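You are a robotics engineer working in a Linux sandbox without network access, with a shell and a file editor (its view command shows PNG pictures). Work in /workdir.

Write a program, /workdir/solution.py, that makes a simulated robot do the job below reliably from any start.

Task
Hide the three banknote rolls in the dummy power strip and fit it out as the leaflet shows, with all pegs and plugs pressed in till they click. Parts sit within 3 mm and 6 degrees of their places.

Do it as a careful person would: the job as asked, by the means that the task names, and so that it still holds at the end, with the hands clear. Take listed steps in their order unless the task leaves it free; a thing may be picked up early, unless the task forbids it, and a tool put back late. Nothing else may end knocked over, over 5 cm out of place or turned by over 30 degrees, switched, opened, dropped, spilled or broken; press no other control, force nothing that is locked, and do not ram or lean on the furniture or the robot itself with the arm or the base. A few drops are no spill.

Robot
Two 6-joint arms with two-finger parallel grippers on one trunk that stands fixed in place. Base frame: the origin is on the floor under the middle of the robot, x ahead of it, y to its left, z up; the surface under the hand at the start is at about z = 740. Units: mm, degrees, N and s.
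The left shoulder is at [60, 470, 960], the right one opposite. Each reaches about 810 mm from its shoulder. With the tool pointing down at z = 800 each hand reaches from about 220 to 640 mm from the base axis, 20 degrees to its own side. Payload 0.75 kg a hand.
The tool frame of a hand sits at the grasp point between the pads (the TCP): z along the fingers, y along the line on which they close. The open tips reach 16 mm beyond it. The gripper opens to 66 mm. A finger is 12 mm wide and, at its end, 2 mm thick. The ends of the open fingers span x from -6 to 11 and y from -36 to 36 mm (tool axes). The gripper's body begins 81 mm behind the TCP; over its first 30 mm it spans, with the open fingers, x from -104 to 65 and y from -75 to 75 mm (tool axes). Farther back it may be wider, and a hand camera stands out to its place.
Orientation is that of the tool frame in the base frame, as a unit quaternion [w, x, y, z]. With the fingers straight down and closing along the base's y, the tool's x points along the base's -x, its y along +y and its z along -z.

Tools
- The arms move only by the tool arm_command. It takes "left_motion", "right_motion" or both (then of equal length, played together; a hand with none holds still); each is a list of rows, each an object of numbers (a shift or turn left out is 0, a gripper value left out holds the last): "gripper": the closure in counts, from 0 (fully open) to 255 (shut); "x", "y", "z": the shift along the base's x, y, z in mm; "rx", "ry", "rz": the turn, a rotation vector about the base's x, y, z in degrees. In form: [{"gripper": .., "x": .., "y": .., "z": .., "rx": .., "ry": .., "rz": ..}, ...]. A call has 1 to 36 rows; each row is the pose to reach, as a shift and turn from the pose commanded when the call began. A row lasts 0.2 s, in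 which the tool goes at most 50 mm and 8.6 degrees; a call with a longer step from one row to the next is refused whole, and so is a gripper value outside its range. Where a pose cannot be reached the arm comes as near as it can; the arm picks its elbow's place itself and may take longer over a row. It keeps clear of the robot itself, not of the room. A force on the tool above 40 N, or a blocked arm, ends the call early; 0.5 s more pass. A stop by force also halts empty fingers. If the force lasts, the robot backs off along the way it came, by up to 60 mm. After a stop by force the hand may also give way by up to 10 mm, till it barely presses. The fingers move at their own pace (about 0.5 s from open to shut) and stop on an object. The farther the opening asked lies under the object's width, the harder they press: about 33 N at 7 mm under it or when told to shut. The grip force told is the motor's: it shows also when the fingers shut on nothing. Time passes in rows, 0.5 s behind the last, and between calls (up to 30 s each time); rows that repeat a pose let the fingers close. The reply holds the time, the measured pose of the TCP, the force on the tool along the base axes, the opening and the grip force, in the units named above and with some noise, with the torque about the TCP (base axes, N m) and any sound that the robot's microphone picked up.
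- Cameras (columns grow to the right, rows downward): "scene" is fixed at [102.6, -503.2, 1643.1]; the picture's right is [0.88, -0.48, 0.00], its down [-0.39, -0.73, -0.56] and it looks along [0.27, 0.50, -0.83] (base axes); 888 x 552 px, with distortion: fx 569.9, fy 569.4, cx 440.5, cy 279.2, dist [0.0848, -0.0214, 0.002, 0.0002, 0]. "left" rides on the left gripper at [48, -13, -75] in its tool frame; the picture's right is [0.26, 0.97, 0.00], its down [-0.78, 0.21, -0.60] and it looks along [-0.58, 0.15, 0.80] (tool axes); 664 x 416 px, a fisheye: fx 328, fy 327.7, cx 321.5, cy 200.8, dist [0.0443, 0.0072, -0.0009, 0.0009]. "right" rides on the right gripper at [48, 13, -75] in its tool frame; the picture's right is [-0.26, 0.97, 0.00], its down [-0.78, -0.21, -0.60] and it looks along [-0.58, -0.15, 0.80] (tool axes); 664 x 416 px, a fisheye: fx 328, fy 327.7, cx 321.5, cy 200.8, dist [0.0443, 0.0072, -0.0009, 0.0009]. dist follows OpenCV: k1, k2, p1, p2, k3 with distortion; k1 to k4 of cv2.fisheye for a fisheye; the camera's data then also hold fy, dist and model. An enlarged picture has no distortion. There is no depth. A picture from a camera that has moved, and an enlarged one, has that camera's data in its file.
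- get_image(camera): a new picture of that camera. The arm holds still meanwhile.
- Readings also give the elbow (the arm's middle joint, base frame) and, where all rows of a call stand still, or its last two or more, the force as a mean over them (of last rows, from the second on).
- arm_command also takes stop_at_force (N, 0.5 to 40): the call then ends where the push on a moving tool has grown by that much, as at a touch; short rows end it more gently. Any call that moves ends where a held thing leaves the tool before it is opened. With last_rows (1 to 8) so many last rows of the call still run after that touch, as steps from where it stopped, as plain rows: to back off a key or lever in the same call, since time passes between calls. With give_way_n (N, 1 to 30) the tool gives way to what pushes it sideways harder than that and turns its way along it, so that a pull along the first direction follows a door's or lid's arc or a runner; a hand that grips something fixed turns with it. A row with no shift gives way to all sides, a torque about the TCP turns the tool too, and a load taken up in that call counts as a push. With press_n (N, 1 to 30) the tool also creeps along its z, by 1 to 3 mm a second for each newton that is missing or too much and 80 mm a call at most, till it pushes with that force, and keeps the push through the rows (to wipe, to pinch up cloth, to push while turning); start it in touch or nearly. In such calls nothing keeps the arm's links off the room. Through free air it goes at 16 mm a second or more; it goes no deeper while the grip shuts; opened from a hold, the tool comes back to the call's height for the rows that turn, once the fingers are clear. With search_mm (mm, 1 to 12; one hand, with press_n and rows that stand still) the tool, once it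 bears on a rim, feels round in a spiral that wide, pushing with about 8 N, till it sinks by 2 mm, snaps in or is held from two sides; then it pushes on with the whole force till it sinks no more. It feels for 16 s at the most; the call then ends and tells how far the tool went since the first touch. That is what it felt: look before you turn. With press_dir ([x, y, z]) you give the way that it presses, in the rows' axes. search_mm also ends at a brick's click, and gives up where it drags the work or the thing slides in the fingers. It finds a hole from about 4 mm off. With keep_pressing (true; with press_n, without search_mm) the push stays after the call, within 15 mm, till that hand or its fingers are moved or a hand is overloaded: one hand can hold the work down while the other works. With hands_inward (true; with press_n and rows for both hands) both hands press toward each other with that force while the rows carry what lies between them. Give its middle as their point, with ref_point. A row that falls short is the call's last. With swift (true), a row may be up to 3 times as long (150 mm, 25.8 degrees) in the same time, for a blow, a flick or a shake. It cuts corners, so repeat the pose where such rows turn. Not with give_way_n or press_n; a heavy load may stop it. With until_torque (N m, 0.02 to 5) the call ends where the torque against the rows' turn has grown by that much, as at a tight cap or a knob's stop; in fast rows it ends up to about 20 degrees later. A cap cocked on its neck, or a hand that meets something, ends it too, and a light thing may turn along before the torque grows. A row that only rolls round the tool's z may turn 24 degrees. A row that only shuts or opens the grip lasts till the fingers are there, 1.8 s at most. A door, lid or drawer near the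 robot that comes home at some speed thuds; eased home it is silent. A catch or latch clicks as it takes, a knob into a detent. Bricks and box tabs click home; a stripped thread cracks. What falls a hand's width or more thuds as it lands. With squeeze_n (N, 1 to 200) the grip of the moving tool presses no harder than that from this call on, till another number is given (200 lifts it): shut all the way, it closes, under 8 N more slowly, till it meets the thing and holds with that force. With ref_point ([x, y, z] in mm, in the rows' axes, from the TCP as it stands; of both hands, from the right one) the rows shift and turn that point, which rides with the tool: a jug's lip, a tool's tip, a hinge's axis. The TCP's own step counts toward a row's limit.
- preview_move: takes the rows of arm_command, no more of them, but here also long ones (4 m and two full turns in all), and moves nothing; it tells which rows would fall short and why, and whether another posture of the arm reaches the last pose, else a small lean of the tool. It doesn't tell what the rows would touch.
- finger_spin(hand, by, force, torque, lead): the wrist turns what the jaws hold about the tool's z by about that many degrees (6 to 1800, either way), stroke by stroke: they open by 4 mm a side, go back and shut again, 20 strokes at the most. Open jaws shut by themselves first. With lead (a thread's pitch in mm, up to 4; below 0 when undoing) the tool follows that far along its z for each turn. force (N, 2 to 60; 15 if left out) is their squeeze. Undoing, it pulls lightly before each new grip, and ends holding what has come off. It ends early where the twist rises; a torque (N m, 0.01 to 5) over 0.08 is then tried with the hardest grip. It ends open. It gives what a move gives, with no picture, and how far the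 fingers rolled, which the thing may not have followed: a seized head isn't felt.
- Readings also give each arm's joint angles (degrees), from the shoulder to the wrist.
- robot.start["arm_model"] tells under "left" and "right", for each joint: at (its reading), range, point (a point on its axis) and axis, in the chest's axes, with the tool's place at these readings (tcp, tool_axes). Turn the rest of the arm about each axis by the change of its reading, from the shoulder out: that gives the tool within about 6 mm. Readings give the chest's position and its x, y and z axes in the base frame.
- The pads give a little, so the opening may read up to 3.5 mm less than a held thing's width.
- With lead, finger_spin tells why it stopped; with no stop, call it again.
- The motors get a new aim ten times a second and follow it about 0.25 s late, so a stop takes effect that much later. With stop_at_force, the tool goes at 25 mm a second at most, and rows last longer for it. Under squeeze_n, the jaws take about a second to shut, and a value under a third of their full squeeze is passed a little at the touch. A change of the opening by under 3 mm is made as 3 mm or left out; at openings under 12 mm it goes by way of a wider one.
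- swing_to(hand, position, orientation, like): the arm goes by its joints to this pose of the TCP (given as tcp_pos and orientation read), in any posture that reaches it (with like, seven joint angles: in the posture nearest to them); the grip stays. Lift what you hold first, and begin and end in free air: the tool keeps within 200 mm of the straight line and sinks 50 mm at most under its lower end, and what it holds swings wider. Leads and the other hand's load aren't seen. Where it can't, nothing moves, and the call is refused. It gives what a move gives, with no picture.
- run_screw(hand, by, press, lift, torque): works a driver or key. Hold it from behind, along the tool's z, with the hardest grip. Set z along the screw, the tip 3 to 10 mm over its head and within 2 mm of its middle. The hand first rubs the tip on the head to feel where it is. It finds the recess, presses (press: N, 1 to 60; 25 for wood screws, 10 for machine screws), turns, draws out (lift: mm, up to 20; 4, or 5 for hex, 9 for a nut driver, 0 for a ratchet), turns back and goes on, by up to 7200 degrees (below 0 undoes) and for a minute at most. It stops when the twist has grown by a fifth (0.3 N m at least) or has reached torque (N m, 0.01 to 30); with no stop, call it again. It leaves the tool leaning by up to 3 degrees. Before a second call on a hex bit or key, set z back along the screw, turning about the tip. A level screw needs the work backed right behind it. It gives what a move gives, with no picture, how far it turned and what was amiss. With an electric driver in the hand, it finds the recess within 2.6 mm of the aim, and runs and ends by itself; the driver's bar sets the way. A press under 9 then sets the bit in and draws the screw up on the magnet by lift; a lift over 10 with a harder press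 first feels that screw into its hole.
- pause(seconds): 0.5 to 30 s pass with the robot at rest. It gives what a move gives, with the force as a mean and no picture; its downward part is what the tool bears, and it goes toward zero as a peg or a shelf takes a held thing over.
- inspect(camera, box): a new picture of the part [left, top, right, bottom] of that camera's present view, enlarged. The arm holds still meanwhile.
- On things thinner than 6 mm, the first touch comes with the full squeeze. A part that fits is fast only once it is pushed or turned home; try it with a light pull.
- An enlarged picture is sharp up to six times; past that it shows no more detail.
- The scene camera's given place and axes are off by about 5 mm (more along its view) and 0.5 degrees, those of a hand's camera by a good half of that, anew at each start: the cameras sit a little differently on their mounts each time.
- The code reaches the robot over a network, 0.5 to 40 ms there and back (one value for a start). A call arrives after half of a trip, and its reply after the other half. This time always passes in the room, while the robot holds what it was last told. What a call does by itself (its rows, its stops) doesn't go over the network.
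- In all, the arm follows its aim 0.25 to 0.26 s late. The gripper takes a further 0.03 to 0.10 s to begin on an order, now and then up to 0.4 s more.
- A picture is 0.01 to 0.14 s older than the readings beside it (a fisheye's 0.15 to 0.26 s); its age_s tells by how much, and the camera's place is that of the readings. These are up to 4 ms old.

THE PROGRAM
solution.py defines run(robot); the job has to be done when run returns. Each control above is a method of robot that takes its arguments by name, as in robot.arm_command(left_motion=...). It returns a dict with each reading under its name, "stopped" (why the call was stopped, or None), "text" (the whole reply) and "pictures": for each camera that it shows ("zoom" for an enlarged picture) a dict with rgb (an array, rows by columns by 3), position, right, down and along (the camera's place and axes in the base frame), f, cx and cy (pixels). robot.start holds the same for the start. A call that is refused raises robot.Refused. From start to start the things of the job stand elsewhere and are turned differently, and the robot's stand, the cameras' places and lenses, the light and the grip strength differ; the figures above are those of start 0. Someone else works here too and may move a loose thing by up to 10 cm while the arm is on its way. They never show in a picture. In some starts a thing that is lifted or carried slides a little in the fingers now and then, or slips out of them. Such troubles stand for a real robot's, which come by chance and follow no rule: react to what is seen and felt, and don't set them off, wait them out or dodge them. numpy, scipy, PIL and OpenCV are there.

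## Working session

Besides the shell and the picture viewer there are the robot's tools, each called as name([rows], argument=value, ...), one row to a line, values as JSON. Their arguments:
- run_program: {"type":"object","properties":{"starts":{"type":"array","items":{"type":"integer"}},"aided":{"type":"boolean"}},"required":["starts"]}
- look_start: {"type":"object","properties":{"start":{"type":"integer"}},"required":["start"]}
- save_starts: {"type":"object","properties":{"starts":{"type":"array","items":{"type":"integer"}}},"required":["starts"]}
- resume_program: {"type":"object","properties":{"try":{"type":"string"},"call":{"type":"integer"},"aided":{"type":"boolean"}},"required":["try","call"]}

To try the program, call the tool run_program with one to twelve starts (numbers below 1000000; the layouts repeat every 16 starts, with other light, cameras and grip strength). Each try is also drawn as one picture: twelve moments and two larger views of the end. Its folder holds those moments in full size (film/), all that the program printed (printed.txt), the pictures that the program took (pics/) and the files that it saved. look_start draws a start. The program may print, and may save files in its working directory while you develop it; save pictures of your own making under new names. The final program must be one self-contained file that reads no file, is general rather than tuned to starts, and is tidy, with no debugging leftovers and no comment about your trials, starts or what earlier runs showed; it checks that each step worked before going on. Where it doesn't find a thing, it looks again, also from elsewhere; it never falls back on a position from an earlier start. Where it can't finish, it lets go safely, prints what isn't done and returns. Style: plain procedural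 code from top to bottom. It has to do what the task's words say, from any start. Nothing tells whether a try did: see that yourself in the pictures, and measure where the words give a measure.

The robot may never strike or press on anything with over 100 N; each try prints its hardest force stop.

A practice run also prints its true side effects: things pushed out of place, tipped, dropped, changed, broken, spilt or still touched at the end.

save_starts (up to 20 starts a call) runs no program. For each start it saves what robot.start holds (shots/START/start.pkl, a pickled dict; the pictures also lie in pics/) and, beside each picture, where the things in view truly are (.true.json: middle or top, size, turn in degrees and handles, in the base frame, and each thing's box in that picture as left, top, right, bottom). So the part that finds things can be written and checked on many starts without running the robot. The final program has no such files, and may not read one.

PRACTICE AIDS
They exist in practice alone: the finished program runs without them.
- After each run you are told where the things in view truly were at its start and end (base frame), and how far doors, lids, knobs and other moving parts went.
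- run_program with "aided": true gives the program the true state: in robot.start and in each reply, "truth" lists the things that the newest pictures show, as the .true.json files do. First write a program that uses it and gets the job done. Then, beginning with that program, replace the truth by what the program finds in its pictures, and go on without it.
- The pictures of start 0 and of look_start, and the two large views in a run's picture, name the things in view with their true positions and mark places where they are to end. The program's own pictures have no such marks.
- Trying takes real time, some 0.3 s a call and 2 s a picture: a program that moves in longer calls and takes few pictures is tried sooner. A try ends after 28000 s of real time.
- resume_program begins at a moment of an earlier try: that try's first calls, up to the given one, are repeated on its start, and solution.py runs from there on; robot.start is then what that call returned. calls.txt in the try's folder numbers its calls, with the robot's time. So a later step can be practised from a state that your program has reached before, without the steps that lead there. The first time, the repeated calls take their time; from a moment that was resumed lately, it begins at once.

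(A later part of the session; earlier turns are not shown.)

```bash
cd /workdir && cat src/h_find.py; ls dev; ls runs | tail -30
```

```text
# ---------------------------------------------------------------- finding the parts

FLAT = spread(2.5, 2.5, 0.4, 0.7, 0.7, 6)
LEANING = spread(3, 3, 4, 7, 7, 6)
BOARD_TINT = {}
TABLE_TOP = grid(np.arange(-290, 330, 4), np.arange(-560, 620, 4), [0])


def colour_gains(view):
    """For each pixel of the picture at half size and each colour, from -1 (surely not it) to 1 (surely it)."""
    if 'gains' not in view:
        logs = np.log(cv2.resize(view['rgb'], None, fx=0.5, fy=0.5, interpolation=cv2.INTER_AREA) + 10)
        faces = visible_faces(view, [BOARD], screens_for()[1:])
        faces = faces[faces[:, 6] == COLOURS.index('board')]
        if len(faces) > 12 or view['camera'] not in BOARD_TINT:
            BOARD_TINT[view['camera']] = np.median(sample(logs, project(view, faces[:, :3]) / 2), 0)
        red, green, blue = np.moveaxis(logs - BOARD_TINT[view['camera']], -1, 0)
        features = red - green, blue - green, (red + green + blue) / 3
        fits = np.array([-4 * np.log1p(sum(((f - m) / s) ** 2 for f, m, s in zip(features, tint, tint[3:])) / 6)
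                         - float(np.log(np.prod(tint[3:]))) for tint in TINTS.values()])
        view['gains'] = np.tanh((fits - fits.max(0) + 2) / 1.5)
    return view['gains']


def agreement(view, bodies, screens, blur, moves=np.zeros((1, 2))):
    """How well the bodies' colours and edges agree with the picture, for each move (pixels) of them.

    Returns the mean for the colours, the area seen, the mean for the edges and the length seen.
    """
    faces, edges, gains = visible_faces(view, bodies, screens), visible_edges(view, bodies, screens), colour_gains(view)
    pixels, across = edge_pixels(view, edges)
    colour = gains[(faces[:, 6].astype(int),) + cells(gains[0], (project(view, faces[:, :3]) + moves[:, None]) / 2 - 0.25)]
    area, outline = faces[:, 7].sum() + 1e-6, edges[:, 6].sum() + 1e-6
    return colour @ faces[:, 7] / area, area, on_edges(view, pixels + moves[:, None], across, blur) @ edges[:, 6] / outline, outline


def merit(colour, area, edge, outline):
    return colour * area + 12 * (edge - 0.4) * outline


def screens_before(view, point, radius, screens):
    """The solids that reach into the line of sight to the ball round the point, as one body, and the view without its own."""
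    colour_gains(view)
    edge_distances(view)
    corners, planes = solids_of(screens + view['screens'])
    eye, centres = view['pose'][:3, 3], corners.mean(1)
    share = np.clip((centres - eye) @ (point - eye) / length(point - eye) ** 2, 0, 1)
    near = length(eye + share[:, None] * (point - eye) - centres) < radius + length(corners - centres[:, None]).max(1)
    return [({'corners': corners[near], 'planes': planes[near]}, frame())], dict(view, screens=[])


def level(pose):
    """The pose laid flat at the height of the board."""
    return shift(pose[:2, 3], 0) @ turn(EZ, np.degrees(np.arctan2(pose[1, 0], pose[0, 0])))


def ground(points):
    """The height of the board or the table under the points."""
    return np.where((np.abs(points[..., 0] + 75) < 159) & (np.abs(points[..., 1]) < 419), 0.0, TABLE)


def shows(view, points):
    """Which points are in the picture, near enough and not behind the robot or the leaflet."""
    eye = view['pose'][:3, 3]
    shown = in_picture(view, points) & (length(points - eye) < 420)
    shown[shown] = ~hidden(points[shown], eye, view['screens'] + [(LEAFLET, ROBOT['leaflet'])])
    return shown


def views_of(part, point, views):
    """The few views that show the place best."""
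    around = point + 0.7 * part['radius'] * grid((-1, 0, 1), (-1, 0, 1), [0])
    worths = np.array([shows(view, around).mean() ** 2 * pixels_per_mm(view, point) for view in views])
    return [views[k] for k in np.argsort(-worths)[:3] if worths[k] > 0.25 * worths.max()]


def likely_spots(part, colour, views, raised_up):
    """Places on the ground, or on top of other things, where a colour of the part shows that nothing known explains."""
    heights, floor = height_map(part)[map_cells(TABLE_TOP)], ground(TABLE_TOP)
    spots = TABLE_TOP + np.outer(heights if raised_up else floor, EZ)
    middles = spots + apply(part['rests'][0], part['middle'])
    alike = [body(other) for other in placed_parts(part) if colour in other['shape']['faces'][:, 6] or other['name'] == 'deck']
    alike += [(BASE, frame())] * (COLOURS[colour] in ('white', 'black'))
    total, count = np.zeros((2, len(spots)), np.float32)
    for view in views:
        gains, eye = colour_gains(view), view['pose'][:3, 3]
        shown = np.nonzero(view['shown'])[0]
        pixels = cells(gains[0], project(view, middles[shown]) / 2)
        gain = gains[colour][pixels].clip(0)
        if COLOURS[colour] == 'white':
            gain *= np.where(floor[shown] < 0, 0.6, 1) * (1.3 - 0.5 * gains[COLOURS.index('grey')][pixels].clip(0))
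        some = middles[shown[gain > 0]]
        gain[gain > 0] *= ~hidden(some + 60 * unit(some - eye), eye, alike + view['screens'] + [(LEAFLET, ROBOT['leaflet'])])
        total[shown] += gain
        count[shown] += 1
    gain = (total / (count + 0.3)).reshape(len(set(TABLE_TOP[:, 0])), -1)
    size = np.sqrt(np.sum(part['shape']['faces'][part['shape']['faces'][:, 6] == colour, 7])) / 28
    blobs = cv2.GaussianBlur(gain, (0, 0), size) - 0.8 * cv2.GaussianBlur(gain, (0, 0), 3 * size)
    peaks = ((blobs == cv2.dilate(blobs, np.ones((9, 9)))) & (blobs > 0.05)).ravel()
    peaks &= (heights < 65) & ((heights > floor + 1) == raised_up) & (spots[:, 0] > ROBOT['stand'][0, 3] + 200)
    return list(zip(blobs.ravel()[peaks], spots[peaks]))


def rough_poses(part, view, spot, screens, count):
    """The resting poses near the spot that agree best with the view."""
    middle = spot + apply(part['rests'][0], part['middle'])
    offsets = grid(*[np.arange(-15, 16, 3)] * 2, [0])
    moves = project(view, middle + offsets) - project(view, middle)
    screens, view = screens_before(view, middle, part['radius'], screens)
    found = []
    for k, rest in enumerate(part['rests']):
        folds = len(part['twins']) if abs(rest[2, 2]) > 0.999 else 1
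        for yaw in np.arange(0, 360 / folds, 15):
            pose = shift(spot) @ turn(EZ, yaw) @ rest
            merits = merit(*agreement(view, [(part['shape'], pose)], screens, 2 * pixels_per_mm(view, middle), moves))
            found.append((merits.max() * (1 - 0.1 * (k > 0)), shift(offsets[np.argmax(merits)]) @ pose))
    return [pose for _, pose in sorted(found, key=lambda pair: -pair[0])[:count]]


def rating(part, pose, views, screens):
    """The merit of the pose, how much of the part is in view and the quality (up to 1) of the match."""
    faces, moves = moved_samples(pose, part['shape']['faces']), grid(*[(0, -1.2, 1.2) if len(views) > 1 else (0,)] * 2)
    sums, seen = np.zeros(4), 0
    for view in views:
        blur, eye = max(1.3, 0.8 * pixels_per_mm(view, pose[:3, 3])), view['pose'][:3, 3]
        colour, area, edge, outline = agreement(view, [(part['shape'], pose)], screens, blur, moves)
        sums += colour.max() * area, area, edge.max() * outline, outline
        sight = unit(eye - faces[:, :3])
        outer = ~hidden(faces[:, :3] + 1.5 * sight, eye, [(part['shape'], pose)])
        seen = max(seen, area / np.sum(faces[:, 7] * np.sum(sight * faces[:, 3:6], 1).clip(1e-3) * outer))
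    colour, edge = sums[0] / sums[1], sums[2] / sums[3]
    return merit(colour, sums[1], edge, sums[3]), seen, 0.4 * colour + 0.6 * (edge - 0.3) / 0.55


def best_of(part, views, guesses, screens, doubts=(FLAT, LEANING)):
    """Fit each guess and keep the best, as a dict of its pose, doubt and rating."""
    results = []
    for doubt in doubts[:2 if part['sites'] else 1]:
        for guess in guesses:
            covariance = doubt + views[0]['doubt'] / len(views)
            step = fit(views, [(part['shape'], guess)], screens, guess[:3, 3], covariance)[0]
            worth, seen, quality = rating(part, nudged(guess, step), views, screens)
            results.append({'merit': worth - 0.06 * abs(worth) * (doubt is LEANING), 'seen': seen, 'quality': quality,
                            'pose': nudged(guess, doubt @ np.linalg.solve(covariance, step)), 'guess': guess, 'doubt': doubt})
        results.sort(key=lambda result: -result['merit'])
        guesses = [result['guess'] for result in results[:3]]
    return results[0]


def certainty(result):
    return result['quality'] * min(1, result['seen'] / 0.5) if result else 0


def is_vacant(part, pose):
    """Whether no other part is known to lie there."""
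    middle = apply(pose, part['middle'])
    return all(length(apply(other['pose'], other['middle']) - middle) > min(part['radius'], other['radius'], 25) * 0.85
               for other in placed_parts(part) if other['sites'] and part['sites'])


def search(part, views):
    """Look for the part in the views. Returns the best result, which may be a poor one, or None."""
    screens, results = screens_for(part), []
    homes = [pose for pose in [part['last']] + part['homes'] if pose is not None and is_vacant(part, pose)]
    for pose in homes:
        some = views_of(part, apply(pose, part['middle']), views)
        if some and (pose is part['last'] or rating(part, pose, some, screens)[2] > 0.1):
            results.append(best_of(part, some, [pose], screens))
    some = [] if part['sites'] else views_of(part, homes[0][:3, 3], views)
    if some and not any(certainty(result) > 0.7 for result in results):
        guesses = [shift(offset) @ level(homes[0]) for offset in grid(range(-75, 76, 25), range(-100, 101, 25), [0])]
        rough = best_of(part, some[:1], guesses, screens, [spread(10, 10, 0.5, 0.3, 0.3, 3)])
        results.append(best_of(part, some, [rough['pose']], screens))
    for raised_up in (False, True) if part['sites'] else ():
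        spots = [pair for colour in part['colours'] for pair in likely_spots(part, colour, views, raised_up)]
        for _, spot in sorted(spots, key=lambda pair: -pair[0])[:4]:
            some = views_of(part, spot + 10 * EZ, views)
            if some and not any(certainty(result) > 0.85 - 0.2 * raised_up for result in results):
                results.append(best_of(part, some, rough_poses(part, some[0], spot, screens, 6), screens))
    heights, middles = height_map(part), [apply(result['pose'], part['middle']) for result in results]
    return max((result for result, middle in zip(results, middles)
                if not part['sites'] or heights[map_cells(middle)] < middle[2] and is_vacant(part, result['pose'])),
               key=certainty, default=None)


def adopt(part, result):
    """Take the result as the part's pose, in the one of its look-alike turns that is nearest to the last pose."""
    twins = list(part['twins']) + [turn(EX, 180) @ twin for twin in part['twins'] if part['name'].startswith('roll')]
    last = next(pose for pose in [part['last']] + part['homes'] + [frame()] if pose is not None)
    part['pose'] = part['last'] = max((result['pose'] @ twin for twin in twins), key=lambda pose: np.sum(pose[:3, :3] * last[:3, :3]))
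    part['doubt'] = result['doubt']


def lose(part):
    part.update(last=part['last'] if part['pose'] is None else part['pose'], pose=None, seated=False)


def clear_for(hand, pose):
    """Park the other hand unless it is far from where this one goes."""
    there = tool_pose(other(hand))[:3, 3]
    if SIDE[hand] * (pose[1, 3] - there[1]) < 380 or SIDE[hand] * (tool_pose(hand)[1, 3] - there[1]) < 380:
        park(other(hand))


def look_from(hand, pose):
    clear_for(hand, pose)
    travel(hand, pose, width=66)
    view = look(hand)
    view['shown'] = shows(view, TABLE_TOP + 10 * EZ)
    return view


def look_round(wanted, views):
    """Add the view that shows the most of the wanted places which the views have not shown well yet."""
    rows = len(set(TABLE_TOP[:, 0]))
    for view in views:
        wanted = wanted * (1 - 0.65 * cv2.erode(view['shown'].reshape(rows, -1).astype(np.uint8), np.ones((9, 9))).ravel())
    worth = np.zeros(MAP_SIZE, np.float32)
    worth[map_cells(TABLE_TOP)] = wanted * (height_map()[map_cells(TABLE_TOP)] < 65)
    worth = cv2.blur(worth, (6, 6))
    turns = np.array([turn(EZ, yaw) @ turn(EY, tilt) @ DOWNWARD for yaw in range(0, 360, 45) for tilt in (-30, -10, 10)])
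    poses = np.concatenate([shift(place) @ turns for place in grid(range(-240, 161, 80), range(-440, 441, 80), [190])])
    poses = poses[headroom(widened(height_map(), 14), poses, gripper_points(66, True)) > 30]
    gains = []
    for hand in HANDS:
        cameras = poses @ ARM[hand]['camera']
        rays = ARM[hand]['rays'] @ np.swapaxes(cameras[:, :3, :3], 1, 2)
        ranges = cameras[:, 2:3, 3] / np.maximum(-rays[..., 2], 0.1)
        hits = cameras[:, None, :3, 3] + rays * ranges[..., None]
        gains.append(np.sum(worth[map_cells(hits)] * ranges * (ranges < 400), 1) / (1 + strain(hand, poses) / 2))
    k, best = np.unravel_index(np.argmax(gains), np.shape(gains))
    views.append(look_from(HANDS[k], poses[best]))


def assign(parts, views, least):
    """Adopt the poses found for the parts, the surest first, so that no part is taken for another."""
    results = {part['name']: search(part, views) for part in parts if part['pose'] is None}
    while any(certainty(result) > least for result in results.values()):
        part = PARTS[max(results, key=lambda name: certainty(results[name]))]
        say('   found', part['name'], results[part['name']]['quality'], results[part['name']]['seen'], results[part['name']]['pose'][:3, 3])
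        adopt(part, results.pop(part['name']))
        for name, result in results.items():
            if result and not is_vacant(PARTS[name], result['pose']):
                results[name] = search(PARTS[name], views)


def look_for(parts, views, rounds):
    """Look round, with so many views in each round, until all the parts are found; first where they were last."""
    wanted = np.where((np.abs(TABLE_TOP[:, 0] + 60) < 210) & (np.abs(TABLE_TOP[:, 1]) < 450), 1, 0.25)
    if len(parts) == 1 and parts[0]['last'] is not None:
        wanted = wanted + 12 * np.exp(-(length(TABLE_TOP[:, :2] - parts[0]['last'][:2, 3]) / 110) ** 2)
    for k, count in enumerate(rounds):
        for _ in range(count):
            look_round(wanted, views)
        assign([part for part in parts if not part['sites']], views, 0.6)
        assign(parts, views, 0.65 if k + 1 < len(rounds) else 0.5)
        if all(part['pose'] is not None for part in parts):
            break


def survey():
    """Find all the parts that are neither seated nor held."""
    loose = [part for part in PARTS.values() if not part['seated'] and not holders(part)]
    for part in loose:
        lose(part)
    look_for(loose, [], (14, 4, 4))


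def locate(part):
    """Make sure of the part's pose from close by, and look for it if it has gone. Returns whether it is found."""
    views = []
    for attempt in range(4):
        if part['pose'] is None:
            look_for([part], views, (2, 2, 4, 4, 4))
        if part['pose'] is None:
            return False
        middle, axis = apply(part['pose'], part['middle']), part['pose'][:3, 2]
        slant = 0.6 * axis * (1, 1, 0) + 0.3 * attempt * unit(RANDOM.normal(size=3)) * (1, 1, 0)
        cost, hand, pose = min((viewpoint(hand, middle, 75 if part['sites'] else 150, unit(EZ - slant)) for hand in HANDS),
                               key=lambda choice: choice[0])
        if cost == np.inf:
            return True
        views.append(look_from(hand, pose))
        result = recognise(part, views[-1])
        say('   close', part['name'], result['quality'], result['seen'])
        if certainty(result) < 0.55:
            lose(part)
            result = search(part, views[-1:])
        if certainty(result) > 0.55:
            adopt(part, result)
            observe(part, views[-1])
            if length(apply(part['pose'], part['middle']) - middle) < 25:
                return True
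    return part['pose'] is not None


def recognise(part, view):
    """The best of the part's supposed pose and of the other ways in which it may rest at that place."""
    screens, guesses = screens_for(part), [part['pose']]
    result = best_of(part, [view], guesses, screens)
    if not part['sites'] or in_mouth(part) and certainty(result) > 0.65:
        return result
    middle, lowest = apply(part['pose'], part['middle']), apply(part['pose'], part['points'])[:, 2].min()
    spot = np.r_[middle[:2], ground(middle) if lowest < 4 else lowest]
    return best_of(part, [view], guesses + rough_poses(part, view, spot, screens, 6), screens)
P.json
P2.json
a.png
a.txt
a5.py
b.png
b.txt
boards.pkl
bundle.py
camfit.py
camfit_005_start0.pkl
camfit_005_start14.pkl
camfit_005_start9.pkl
camfit_006_start4.pkl
cams.pkl
colours.pkl
colours.py
det.py
e1.py
e2.py
e3.py
e4.py
e5.py
e6.py
e7.py
e8.py
e9.py
ed.py
exp_head.py
finger.pkl
fingerfit.py
gr.py
harness.py
hull.npz
hull.py
kin1.py
kin2.py
label.py
labels.pkl
lg.sh
lib.py
m0.png
m1.png
m2.png
m3.png
measure1.py
measure2.py
mk.sh
mont.py
ortho.py
p1.txt
p2.txt
par.sh
params.py
pg.py
pg2.py
plan.py
plot.py
sh.py
shc.py
show.py
sv.py
sysid.py
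sysid2.py
sysid3.py
sysid4.py
sysid5.py
sysid6.py
sysid7.py
t.py
t2.py
tap.py
tr.py
v.png
v2.png
016_start1
017_start1
018_start1
019_start1
020_start1
021_start1
022_start0
022_start1
022_start2
022_start3
022_start4
022_start5
022_start6
022_start7
023_start10
023_start11
023_start12
023_start13
023_start14
023_start15
023_start8
023_start9
024_start0
024_start1
024_start2
024_start3
025_start0
025_start1
026_start0
026_start1
```

```bash
cd /workdir && ls old runs/016_start1 && grep -n "def push" -A60 -r old/*016* runs/016_start1/*.py 2>/dev/null | head -120; grep -n "push\|snap" runs/016_start1/log.txt | head -80
```

```text
old:
a_geometry.py
b_parts.py
c_vision.py
d_kinematics.py
e_arms.py
f_look.py
g_space.py
h_find.py
i_plan.py
j_handle.py
k_job.py
src_016
src_024

runs/016_start1:
calls.txt
film
film.png
log.txt
pics
printed.txt
solution.py
states
trace.pkl
old/src_016/j_handle.py:116:def push(spots, force):
old/src_016/j_handle.py-117-    """Push straight down with a spot of each tool, with a force that grows to this. Returns whether it clicked."""
old/src_016/j_handle.py-118-    aims = {}
old/src_016/j_handle.py-119-    for hand, spot in spots.items():
old/src_016/j_handle.py-120-        q = ARM[hand]['joints']
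old/src_016/j_handle.py-121-        slopes = jacobian(hand, q, apply(forward(hand, q), spot))
old/src_016/j_handle.py-122-        way = np.linalg.solve(slopes.T @ slopes + 0.01 * np.eye(6), slopes.T @ np.r_[-EZ, 0, 0, 0])
old/src_016/j_handle.py-123-        torques = -np.degrees(slopes[2]) * force / 1000
old/src_016/j_handle.py-124-        aim = q + sag(hand, q) + np.degrees(torques / STIFFNESS) + np.tanh(way / 0.01) * play(hand)
old/src_016/j_handle.py-125-        aims[hand] = [forward(hand, p) for p in np.linspace(ARM[hand]['aim'], aim, 7)[[1, 2, 3, 4, 5, 6, 6, 6]]]
old/src_016/j_handle.py-126-    reply = command(aims)
old/src_016/j_handle.py-127-    say('   push', force, reply['stopped'], [(reply[h + '_ft_force'], apply(tool_pose(h), s)) for h, s in spots.items()], reply.get('sound'))
old/src_016/j_handle.py-128-    return 'click' in reply['text']
--
runs/016_start1/solution.py:1736:def push(spots, force):
runs/016_start1/solution.py-1737-    """Push straight down with a spot of each tool, with a force that grows to this. Returns whether it clicked."""
runs/016_start1/solution.py-1738-    aims = {}
runs/016_start1/solution.py-1739-    for hand, spot in spots.items():
runs/016_start1/solution.py-1740-        q = ARM[hand]['joints']
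runs/016_start1/solution.py-1741-        slopes = jacobian(hand, q, apply(forward(hand, q), spot))
runs/016_start1/solution.py-1742-        way = np.linalg.solve(slopes.T @ slopes + 0.01 * np.eye(6), slopes.T @ np.r_[-EZ, 0, 0, 0])
runs/016_start1/solution.py-1743-        torques = -np.degrees(slopes[2]) * force / 1000
runs/016_start1/solution.py-1744-        aim = q + sag(hand, q) + np.degrees(torques / STIFFNESS) + np.tanh(way / 0.01) * play(hand)
runs/016_start1/solution.py-1745-        aims[hand] = [forward(hand, p) for p in np.linspace(ARM[hand]['aim'], aim, 7)[[1, 2, 3, 4, 5, 6, 6, 6]]]
runs/016_start1/solution.py-1746-    reply = command(aims)
runs/016_start1/solution.py-1747-    say('   push', force, reply['stopped'], [(reply[h + '_ft_force'], apply(tool_pose(h), s)) for h, s in spots.items()], reply.get('sound'))
runs/016_start1/solution.py-1748-    return 'click' in reply['text']
runs/016_start1/solution.py-1749-
runs/016_start1/solution.py-1750-
runs/016_start1/solution.py-1751-def put(part, plan, place):
runs/016_start1/solution.py-1752-    """Lower the held part to its place and let go. Returns whether it clicked."""
runs/016_start1/solution.py-1753-    hands = holders(part)
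runs/016_start1/solution.py-1754-    under = PARTS.get(part['under']) if place['seat'] else None
runs/016_start1/solution.py-1755-    depth = entry_depth(part) if place['seat'] else 0
runs/016_start1/solution.py-1756-
runs/016_start1/solution.py-1757-    def target():
runs/016_start1/solution.py-1758-        return seat_pose(part) @ place['twin'] if place['seat'] else place['pose']
runs/016_start1/solution.py-1759-
runs/016_start1/solution.py-1760-    def goals(gap):
runs/016_start1/solution.py-1761-        return {hand: shift(0, 0, gap) @ target() @ inverse(ARM[hand]['grip']) for hand in hands}
runs/016_start1/solution.py-1762-
runs/016_start1/solution.py-1763-    def spots():
runs/016_start1/solution.py-1764-        return {hand: apply(ARM[hand]['grip'], lead_point(part, hand)) for hand in hands}
runs/016_start1/solution.py-1765-
runs/016_start1/solution.py-1766-    def errors():
runs/016_start1/solution.py-1767-        return np.array([apply(tool_pose(hand), spot) - apply(goals(0)[hand], spot) for hand, spot in spots().items()])
runs/016_start1/solution.py-1768-
runs/016_start1/solution.py-1769-    if len(hands) == 1:
runs/016_start1/solution.py-1770-        moved = approach(goals(depth + 30))
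runs/016_start1/solution.py-1771-    else:
runs/016_start1/solution.py-1772-        moved = straight({hand: shift(0, 0, max(0, goal[2, 3] - tool_pose(hand)[2, 3])) @ tool_pose(hand) for hand, goal in goals(depth + 20).items()}) and straight(goals(depth + 20), pace=0.6)
runs/016_start1/solution.py-1773-    for gap in (12, 4):
runs/016_start1/solution.py-1774-        if not look_at_load(part, under):
runs/016_start1/solution.py-1775-            return False
runs/016_start1/solution.py-1776-        say('   at', errors(), [step_between(tool_pose(h), g)[3:] for h, g in goals(0).items()])
runs/016_start1/solution.py-1777-        if gap == 12:
runs/016_start1/solution.py-1778-            straight(goals(depth + gap), pace=0.5)
runs/016_start1/solution.py-1779-        say('   settle', settle(goals(depth + gap), spots(), 0.5, 3), errors())
runs/016_start1/solution.py-1780-    clicked = False
runs/016_start1/solution.py-1781-    floor = place['lift']
runs/016_start1/solution.py-1782-    fine = place['seat'] and not part['name'].startswith('roll')
runs/016_start1/solution.py-1783-    for attempt in range(10 if fine else 1):
runs/016_start1/solution.py-1784-        if attempt % 3 == 0 and not look_at_load(part, under):
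runs/016_start1/solution.py-1785-            return False
runs/016_start1/solution.py-1786-        aside = shift(RANDOM.normal(size=2) * 0.15 * min(attempt, 4), 0)
runs/016_start1/solution.py-1787-        say('   settle', settle({h: aside @ g for h, g in goals(depth + 1.2).items()}, spots(), 0.25 if fine else 0.7, 6), errors(), aside[:2, 3])
runs/016_start1/solution.py-1788-        for gap in (depth - 0.5, depth - 2.5, depth - 4.5, depth - 4.5) if depth else ():
runs/016_start1/solution.py-1789-            nudge({h: aside @ g for h, g in goals(max(gap, floor)).items()}, spots(), False)
runs/016_start1/solution.py-1790-            say('   enter', gap, errors())
runs/016_start1/solution.py-1791-            if errors()[:, 2].max() < depth - 2.5:
runs/016_start1/solution.py-1792-                break
runs/016_start1/solution.py-1793-        if errors()[:, 2].max() < depth - 2.5:
runs/016_start1/solution.py-1794-            break
runs/016_start1/solution.py-1795-        if fine and attempt == 0:
runs/016_start1/solution.py-1796-            look_at_load(part, under)
55:   push 8 None [([-4.2, 2.1, 11.7], ([ -0.08, 148.41,  78.3 ]))] None
56:   pushed [[0.24 0.09 0.56]]
57:   push 16 None [([3.9, -2.3, 13.8], ([ -3.18, 150.65,  70.31]))] None
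58:   pushed [[-2.86  2.33 -7.42]]
59:      #650 arm_command None ['heard: snap']
60:   push 24 None [([8.7, -5.6, 23.1], ([ -3.33, 150.97,  66.37]))] None
61:   pushed [[ -3.01   2.65 -11.36]]
63:   push 32 stopped in row 3 (left hand): the force on the tool passed its limit at 40 N (the readings are from after the stop); the commanded pose is now the measured one [([-8.4, 4.4, -0.8], ([ -3.44, 150.56,  66.62]))] None
64:   pushed [[ -3.12   2.24 -11.12]]
176:   push 8 None [([-3.5, -2.0, 9.7], ([   1.56, -106.49,   43.48]))] None
177:   pushed [[-0.26  1.58  2.53]]
179:   push 16 None [([-0.2, -0.7, 18.8], ([   1.66, -106.5 ,   41.11]))] None
180:   pushed [[-0.17  1.58  0.16]]
181:      #749 arm_command None ['heard: snap', 'stops so far: 1, the hardest at 40 N']
182:   push 24 None [([7.3, 2.0, 25.2], ([   1.84, -106.35,   36.8 ]))] None
183:   pushed [[ 0.02  1.72 -4.15]]
185:   push 32 None [([12.2, 4.3, 35.4], ([   2.42, -105.37,   35.18]))] None
186:   pushed [[ 0.6   2.7  -5.76]]
206:   push 8 None [([4.0, 3.0, 11.9], ([   0.13, -108.41,   82.8 ]))] None
207:   pushed [[-1.88 -1.4  -4.29]]
209:   push 16 None [([9.4, 8.7, 22.6], ([  -0.73, -109.18,   82.66]))] None
210:   pushed [[-2.74 -2.17 -4.42]]
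212:   push 24 stopped in row 5 (right hand): the force on the tool passed its limit at 40 N (the readings are from after the stop); the commanded pose is now the measured one [([-5.6, -5.2, -0.3], ([  -2.62, -108.52,   83.07]))] None
213:   pushed [[-4.63 -1.51 -4.02]]
215:   push 32 stopped in row 7 (right hand): the force on the tool passed its limit at 40 N (the readings are from after the stop); the commanded pose is now the measured one [([-2.8, -1.9, 0.0], ([  -6.4 , -110.02,   83.57]))] None
216:   pushed [[-8.41 -3.01 -3.52]]
332:   push 8 None [([3.9, -8.1, 13.3], ([ 2.58, 52.73, 40.67]))] None
333:   pushed [[ 1.25  0.13 -0.08]]
335:   push 16 None [([6.0, -9.2, 13.6], ([-3.01, 57.13, 27.2 ]))] None
336:   pushed [[ -4.34   4.54 -13.55]]
338:   push 24 None [([10.9, -13.8, 24.7], ([-2.78, 56.57, 26.64]))] None
339:   pushed [[ -4.1    3.97 -14.11]]
341:   push 32 None [([13.2, -17.0, 31.2], ([-2.67, 56.39, 25.87]))] None
342:   pushed [[ -3.99   3.79 -14.88]]
359:   push 8 None [([-1.9, -0.3, 11.8], ([-17.25,  60.56,  83.31]))] None
360:   pushed [[-1.69 -0.06 -2.84]]
362:   push 16 None [([1.7, -1.9, 4.1], ([-30.24,  69.21,  56.32]))] None
363:   pushed [[-14.67   8.59 -29.83]]
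365:   push 24 None [([11.1, -9.1, 28.4], ([-33.71,  69.85,  53.58]))] None
366:   pushed [[-18.14   9.23 -32.57]]
368:   push 32 stopped in row 4 (left hand): the force on the tool passed its limit at 40 N (the readings are from after the stop); the commanded pose is now the measured one [([-6.2, 5.1, -0.1], ([-34.19,  69.55,  55.06]))] None
369:   pushed [[-18.63   8.93 -31.09]]
540:   push 8 None [([4.9, -6.4, 9.6], ([ 2.46, -1.84, 44.94]))] None
541:   pushed [[ 1.51 -0.67  3.76]]
543:   push 16 None [([10.7, -12.1, 17.6], ([ 1.66, -0.95, 42.51]))] None
544:   pushed [[0.71 0.21 1.33]]
545:      #996 arm_command None ['heard: snap', 'stops so far: 4, the hardest at 40 N']
546:   push 24 None [([14.4, -19.3, 24.6], ([ 0.06,  0.73, 39.63]))] None
547:   pushed [[-0.89  1.89 -1.55]]
549:   push 32 stopped in row 3 (left hand): the force on the tool passed its limit at 40 N (the readings are from after the stop); the commanded pose is now the measured one [([-1.7, 2.0, 1.1], ([ 0.21,  1.08, 40.36]))] None
550:   pushed [[-0.74  2.24 -0.83]]
569:   push 8 None [([9.2, -8.0, 13.6], ([  1.  ,   2.08, 107.6 ]))] None
570:   pushed [[-1.16  0.39 -0.23]]
572:   push 16 None [([14.8, -12.8, 21.0], ([ -0.7 ,   2.87, 107.54]))] None
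573:   pushed [[-2.86  1.18 -0.29]]
575:   push 24 stopped in row 6 (left hand): the force on the tool passed its limit at 40 N (the readings are from after the stop); the commanded pose is now the measured one [([-10.3, 8.2, -1.0], ([ -4.82,   4.52, 108.6 ]))] None
576:   pushed [[-6.98  2.84  0.77]]
578:   push 32 stopped in row 7 (left hand): the force on the tool passed its limit at 40 N (the readings are from after the stop); the commanded pose is now the measured one [([-12.9, 11.2, -2.6], ([-11.36,   7.47, 108.79]))] None
579:   pushed [[-13.52   5.79   0.96]]
```

```bash
cd /workdir && cat dev/gr.py dev/ed.py dev/lg.sh dev/lib.py; cat src/c_vision.py
```

```text
from lib import *
import lib
lib.say=lambda *a:None
R=[r for r in trace(sys.argv[1]) if r['tag']=='load' and sys.argv[2] in r['name']]
lo,hi=eval(sys.argv[3]); prev=None
for r in R:
    if not lo<=r['call']<=hi: continue
    v=full(r); h=r['hand']; a=ARM[h]
    if prev is not None and r['call']-prev['call']<14:
        g,d=prev['keep']
        a['grip']=g; st=fit_grip(v,g,d+STEADY); sl=max((fit_grip(v,x,SLID) for x in [g]+slid_grips(v)),key=lambda f:f[0])
        print(r['call'],'steady %.0f %.2f slid %.0f %.2f'%(st[0],st[1],sl[0],sl[1]),step_between(shift(-PINCH)@g,shift(-PINCH)@st[2]),step_between(shift(-PINCH)@g,shift(-PINCH)@sl[2]))
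        r['keep']=st[2:]
    else: r['keep']=a['grip'],a['grip doubt']
    prev=r
def sub(f,a,b,n=1):
    f='/workdir/'+f; s=open(f).read(); assert a in s,(f,a); open(f,'w').write(s.replace(a,b) if n==0 else s.replace(a,b,n))
def cut(f,a,b,new):
    f='/workdir/'+f; s=open(f).read(); i=s.index(a); j=s.index(b,i) if b else len(s); open(f,'w').write(s[:i]+new+s[j:])
#!/bin/bash
# lg.sh RUN FROM TO : log between patterns, terse
awk -v a="$2" -v b="$3" 'index($0,a){f=1} f&&b!=""&&index($0,b)&&n>0{exit} f{n++;print}' /workdir/runs/$1/log.txt | grep -v "  over\|  width \|   found" | sed 's/innov.*//' | cut -c1-${W:-200}
import pickle,sys,glob,json,time,os
sys.path.insert(0,'/workdir/dev')
for _f in sorted(glob.glob('/workdir/src/[a-y]_*.py')):
    exec(compile(open(_f).read(),_f,'exec'))
np.set_printoptions(suppress=True,precision=2,linewidth=200)
def load(run):
    return pickle.load(open(f'/workdir/runs/{run}/log.pkl','rb'))
def draw(view,bodies,others=[],scale=1,box=None,gamma=1):
    im=(255*(view['rgb'][...,::-1]/255)**gamma).astype(np.uint8); o=np.zeros(2)
    if box is not None:
        box=[max(0,int(b)) for b in box]; im=im[box[1]:box[3],box[0]:box[2]]; o=np.array(box[:2])
    im=cv2.resize(im,None,fx=scale,fy=scale,interpolation=cv2.INTER_CUBIC)
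    if bodies:
      e=visible_edges(view,bodies,others)
      for u,ol in zip((project(view,e[:,:3])-o+.5)*scale-.5,e[:,7]):
        cv2.circle(im,(int(u[0]*16),int(u[1]*16)),14,(255,0,255) if ol else (0,255,255),-1,cv2.LINE_AA,4)
    return im
def crop(view,bodies,point,mm,size=360,others=[],gamma=1):
    u=project(view,np.array(point,float)); r=max(8,int(mm*pixels_per_mm(view,np.array(point,float)))); H,W=view['rgb'].shape[:2]
    u=np.clip(u,0,[W-1,H-1])
    return draw(view,bodies,others,size/(2*r),[u[0]-r,u[1]-r,u[0]+r,u[1]+r],gamma)
def shot(s):
    S=pickle.load(open(f'/workdir/shots/{s}/start.pkl','rb')); T=json.load(open(glob.glob(f'/workdir/shots/{s}/pics/*scene.true.json')[0]))['things']
    return S,T
from mont import mont
def trace(run):
    out=[]
    with open(glob.glob(f'/workdir/runs/{run}/trace.pkl')[0],'rb') as f:
        while True:
            try: out.append(pickle.load(f))
            except EOFError: return out
def unpack(r):
    for h in HANDS: ARM[h]=dict(r['arms'][h],load=None)
    ROBOT.update(r['robot']); ROBOT.pop('heights',None)
    v=dict(r['view']); v['rgb']=cv2.imdecode(v.pop('png'),1).astype(np.float32); v['screens']=robot_bodies(r.get('hand') or 'scene')
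    return v
def full(r):
    """Restore the whole state of a snapshot and return its view."""
    if not PARTS: PARTS.update(new_parts())
    for n,p in r['parts'].items(): PARTS[n].update(p)
    for h in HANDS: ARM[h]=dict(r['arms'][h],load=PARTS.get(r['arms'][h]['load']))
    ROBOT.update(r['robot']); ROBOT.pop('heights',None)
    if r['view'] is None: return None
    v=dict(r['view']); v['rgb']=cv2.imdecode(v.pop('png'),1).astype(np.float32); v['screens']=robot_bodies(v['camera'])
    return v
def overlay(r,scale=1,box=None,gamma=.75):
    v=full(r); im=draw(v,screens_for(),[],scale,box,gamma)
    cv2.putText(im,'#%d %s %s %s'%(r['call'],r['tag'],r.get('name',''),v['camera']),(4,14),0,.5,(0,255,0),1); return im


# ---------------------------------------------------------------- cameras and edge fitting


def new_view(picture):
    u, _, vt = np.linalg.svd(np.array([picture['right'], picture['down'], picture['along']], float).T)
    return {'pose': frame(u @ vt, picture['position']), 'rgb': np.asarray(picture['rgb'], np.float32),
            'focal': np.array([picture['f'], picture.get('fy', picture['f'])], float),
            'centre': np.array([picture['cx'], picture['cy']], float),
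            'model': picture.get('model'), 'dist': picture.get('dist'), 'screens': []}


def distorted(view, xy):
    r2 = xy[..., :1] ** 2 + xy[..., 1:] ** 2
    k = view['dist']
    if view['model'] == 'fisheye':
        r = np.sqrt(r2) + 1e-9
        t = np.arctan(r)
        return xy * (t / r * np.polyval([k[3], k[2], k[1], k[0], 1], t * t))
    if view['model'] == 'radial':
        r2 = np.minimum(r2, 2.0)
        tangential = 2 * xy[..., :1] * xy[..., 1:] * [k[2], k[3]] + (r2 + 2 * xy ** 2) * [k[3], k[2]]
        return xy * np.polyval([k[4], k[1], k[0], 1], r2) + tangential
    return xy


def project(view, points):
    local = apply(inverse(view['pose']), points)
    return distorted(view, local[..., :2] / np.maximum(local[..., 2:], 1.0)) * view['focal'] + view['centre']


def pixels_per_mm(view, points):
    return view['focal'][0] / length(points - view['pose'][:3, 3])


def in_picture(view, points):
    pixels = project(view, points)
    ahead = unit(points - view['pose'][:3, 3]) @ view['pose'][:3, 2] > 0.45
    return ahead & np.all((pixels > 3) & (pixels < np.array(view['rgb'].shape[1::-1]) - 4), -1)


def sample(image, pixels):
    flat = np.asarray(pixels, np.float32).reshape(-1, 2)
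    padded = np.resize(flat, (len(flat) // 2048 + 1, 2048, 2))
    values = cv2.remap(image, padded, None, cv2.INTER_LINEAR, borderMode=cv2.BORDER_REPLICATE)
    return values.reshape((-1,) + image.shape[2:])[:len(flat)].reshape(pixels.shape[:-1] + image.shape[2:])


def contour(shape, pose, eye):
    """The edge samples that face the eye, as rows of point, outward normal, length and outline flag."""
    eye = apply(inverse(pose), eye)
    edges = shape['edges']
    sight = unit(eye - edges[:, :3])
    face_a, face_b = np.sum(edges[:, 6:9] * sight, 1), np.sum(edges[:, 9:12] * sight, 1)
    bisector = unit(edges[:, 6:9] + edges[:, 9:12])
    normal = np.cross(edges[:, 3:6], sight)
    seen_length = length(normal)
    normal = unit(normal) * np.where(np.sum(normal * bisector, 1) < 0, -1, 1)[:, None]
    outline = np.minimum(face_a, face_b) <= 0
    facing = (seen_length > 0.25) & np.where(outline, np.maximum(face_a, face_b) > 0.03,
                                             (np.minimum(face_a, face_b) > 0.15) & (edges[:, 12] < 1.6))
    points = edges[:, :3] + edges[:, 12:13] * np.where(outline[:, None], normal, bisector)
    rows = [np.c_[points, normal, seen_length * edges[:, 13], outline][facing]]
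    turned = shape['outlines']
    sight = eye - turned[:, :3]
    cosine = (turned[:, 3] - turned[:, 5] * sight[:, 2] / turned[:, 4]) / (length(sight[:, :2]) + 1e-6)
    for side in (-1, 1) if len(turned) else ():
        angle = np.arctan2(sight[:, 1], sight[:, 0]) + side * np.arccos(cosine.clip(-1, 1))
        radial = np.c_[np.cos(angle), np.sin(angle), 0 * angle]
        rows.append(np.c_[turned[:, :3] + turned[:, 3:4] * radial, turned[:, 4:5] * radial + turned[:, 5:6] * EZ,
                          turned[:, 6] * length(unit(sight)[:, :2]), np.ones(len(turned))][np.abs(cosine) < 0.98])
    return moved_samples(pose, np.vstack(rows))


def moved_samples(pose, rows):
    return np.c_[apply(pose, rows[:, :3]), rows[:, 3:6] @ pose[:3, :3].T, rows[:, 6:]]


def visible_edges(view, bodies, screens):
    eye = view['pose'][:3, 3]
    edges = np.vstack([contour(shape, pose, eye) for shape, pose in bodies])
    edges = edges[in_picture(view, edges[:, :3])]
    lifted = edges[:, :3] + 0.5 * edges[:, 3:6] * edges[:, 7:8] + unit(eye - edges[:, :3])
    return edges[~hidden(lifted, eye, bodies + screens + view['screens'])]


def visible_faces(view, bodies, screens):
    """The face samples in view, as rows of point, normal, colour and area seen."""
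    eye = view['pose'][:3, 3]
    faces = np.vstack([moved_samples(pose, shape['faces']) for shape, pose in bodies])
    sight = unit(eye - faces[:, :3])
    facing = np.sum(sight * faces[:, 3:6], 1)
    faces[:, 7] *= facing
    keep = (facing > 0.12) & in_picture(view, faces[:, :3])
    return faces[keep][~hidden((faces[:, :3] + 1.5 * sight)[keep], eye, bodies + screens + view['screens'])]


def edge_pixels(view, edges):
    """Where the edge samples fall in the picture, and the direction across them there."""
    pixels = project(view, edges[:, :3])
    return pixels, unit(project(view, edges[:, :3] + 0.1 * edges[:, 3:6]) - pixels)


def find_edges(view, pixels, across, reach):
    """For each sample, the offset (pixels, across the edge) of the best step in the picture, and its weight."""
    stride = max(0.7, reach / 10)
    offsets = stride * np.arange(-int(reach / stride) - 3, int(reach / stride) + 4)
    line = pixels[:, None] + offsets[:, None] * across[:, None]
    along = across[:, None, ::-1] * [1, -1]
    profile = sum(sample(view['rgb'], line + t * along) for t in (-1.8, -0.6, 0.6, 1.8)) / 4
    change = length(profile[:, 3:] + profile[:, 2:-1] - profile[:, 1:-2] - profile[:, :-3]) / 2
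    contrast = change / (profile.mean((1, 2))[:, None] + 16)
    offsets = (offsets[1:-2] + offsets[2:-1]) / 2
    peaks = (change[:, 1:-1] >= change[:, :-2]) & (change[:, 1:-1] > change[:, 2:])
    merit = peaks * np.tanh(contrast[:, 1:-1] / 0.4) * np.exp(-(offsets[1:-1] / reach) ** 2)
    best, rows = np.argmax(merit, 1) + 1, np.arange(len(pixels))
    before, peak, after = (change[rows, best + d] for d in (-1, 0, 1))
    between = np.clip(0.5 * (before - after) / np.minimum(before - 2 * peak + after, -1e-6), -1, 1)
    weight = np.clip((contrast[rows, best] - 0.04) / 0.2, 0, 1) * (merit[rows, best - 1] > 0)
    return offsets[best] + stride * between, weight


def pixel_slopes(view, points, pivot):
    """Pixel motion of the points per mm of shift and per degree of turn about the pivot."""
    per_mm = np.moveaxis(project(view, points + 0.01 * np.eye(3)[:, None]) - project(view, points), 0, -1) / 0.01
    return np.concatenate([per_mm, np.radians(np.cross((points - pivot)[:, None], per_mm))], -1)


def edge_distances(view):
    """For eight directions, each pixel's distance from the nearest edge that runs that way."""
    if 'distances' not in view:
        smooth = cv2.GaussianBlur(np.log(view['rgb'] + 16), (0, 0), 0.9)
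        dx, dy = cv2.Sobel(smooth, -1, 1, 0), cv2.Sobel(smooth, -1, 0, 1)
        xx, yy, xy = np.sum(dx * dx, 2), np.sum(dy * dy, 2), np.sum(dx * dy, 2)
        angle, strength = 0.5 * np.arctan2(2 * xy, xx - yy), 500 * np.sqrt(xx + yy)
        ridge = cv2.Canny((strength * np.cos(angle)).astype(np.int16), (strength * np.sin(angle)).astype(np.int16),
                          110, 220, L2gradient=True) > 0
        view['distances'] = np.stack([
            cv2.distanceTransform((~(ridge & (np.abs(np.cos(angle - k * np.pi / 8)) > 0.93))).astype(np.uint8),
                                  cv2.DIST_L2, 3) for k in range(8)]).clip(0, 200)
    return view['distances']


def cells(image, pixels):
    """Row and column indices of the pixels, kept inside the image."""
    column, row = np.moveaxis(np.rint(pixels).astype(np.int32), -1, 0)
    return row.clip(0, image.shape[0] - 1), column.clip(0, image.shape[1] - 1)


def on_edges(view, pixels, across, blur):
    """How well (0 to 1) each pixel lies on an edge of its own direction."""
    bins = np.round(np.arctan2(across[:, 1], across[:, 0]) * 8 / np.pi).astype(int) % 8
    return 1 / (1 + (edge_distances(view)[(bins,) + cells(view['rgb'], pixels)] / blur) ** 2)


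def thinned(rows, count):
    return rows[np.unique(np.linspace(0, len(rows) - 1, count).astype(int))] if len(rows) > count else rows


def search_step(sights, pivot, covariance):
    """The step, within the covariance, that lays the edge samples of each (view, edges) on its picture's edges."""
    sights = [(view, thinned(edges, 240)) for view, edges in sights]
    root = np.linalg.cholesky(covariance + 1e-9 * np.eye(6))
    scales = [np.median(length(length(pixel_slopes(view, edges[:, :3], pivot) @ root))) for view, edges in sights]
    if max(scales) < 2.5:
        return np.zeros(6)
    count = int(np.clip(60 * max(scales), 300, 2500))
    tries, scatter = np.vstack([np.zeros(6), 1.2 * RANDOM.normal(size=(count, 6))]), 0.5
    while True:
        steps = tries @ root.T
        rots = np.swapaxes(Rotation.from_rotvec(steps[:, 3:], degrees=True).as_matrix(), 1, 2)
        score = -0.003 * np.sum(tries ** 2, 1)
        for (view, edges), scale in zip(sights, scales):
            pixels = project(view, (edges[:, :3] - pivot) @ rots + (pivot + steps[:, None, :3]))
            agreement = on_edges(view, pixels, edge_pixels(view, edges)[1], max(1.2, 0.5 * scatter * scale))
            score += agreement.sum(1) / sum(len(rows) for _, rows in sights)
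        best = np.argsort(-score)[:max(8, int(60 * scatter))]
        if scatter * max(scales) <= 3:
            return steps[best[0]]
        scatter *= 0.62
        parents = tries[best]
        tries = np.vstack([parents, parents[RANDOM.integers(len(parents), size=count // 2)]
                           + scatter * RANDOM.normal(size=(count // 2, 6))])


def fit(views, bodies, screens, pivot, covariance):
    """Fit the bodies, as one rigid group that may move about the pivot within the covariance, to the views.

    Returns the step, the information that the pictures gave about it, the number of edge samples in view
    and the share of them that matched.
    """
    step, information, matched = np.zeros(6), np.zeros((6, 6)), np.zeros(0)
    firmness = np.linalg.inv(covariance + 1e-9 * np.eye(6))
    for reaches in ((), (5, 3.5), (2.5, 2, 2)):
        move = motion(pivot, step)
        moved = [(shape, move @ pose) for shape, pose in bodies]
        sights = [(view, moved_samples(inverse(move), visible_edges(view, moved, screens))) for view in views]
        sights = [(view, thinned(edges, 1500)) for view, edges in sights if len(edges) > 5]
        if not sights:
            return np.zeros(6), np.zeros((6, 6)), 0, 0.0
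        if not reaches:
            step = search_step(sights, pivot, covariance)
        for reach in reaches:
            information, pull, matched = np.zeros((6, 6)), -firmness @ step, []
            for view, edges in sights:
                edges = moved_samples(motion(pivot, step), edges)
                pixels, across = edge_pixels(view, edges)
                offset, weight = find_edges(view, pixels, across, reach)
                slopes = np.einsum('ni,nij->nj', across, pixel_slopes(view, edges[:, :3], pivot + step[:3]))
                noise = np.hypot(0.5, 0.2 * pixels_per_mm(view, edges[:, :3]))
                matched.extend((np.abs(offset) < 1.8 * noise) & (weight > 0.1))
                weight = weight / (1 + (offset / np.maximum(0.35 * reach, noise)) ** 2) ** 2 / (2 * noise) ** 2
                information += slopes.T @ (slopes * weight[:, None])
                pull += slopes.T @ (offset * weight)
            step = step + np.linalg.solve(information + firmness, pull)
    return step, information, len(matched), np.mean(matched)
```

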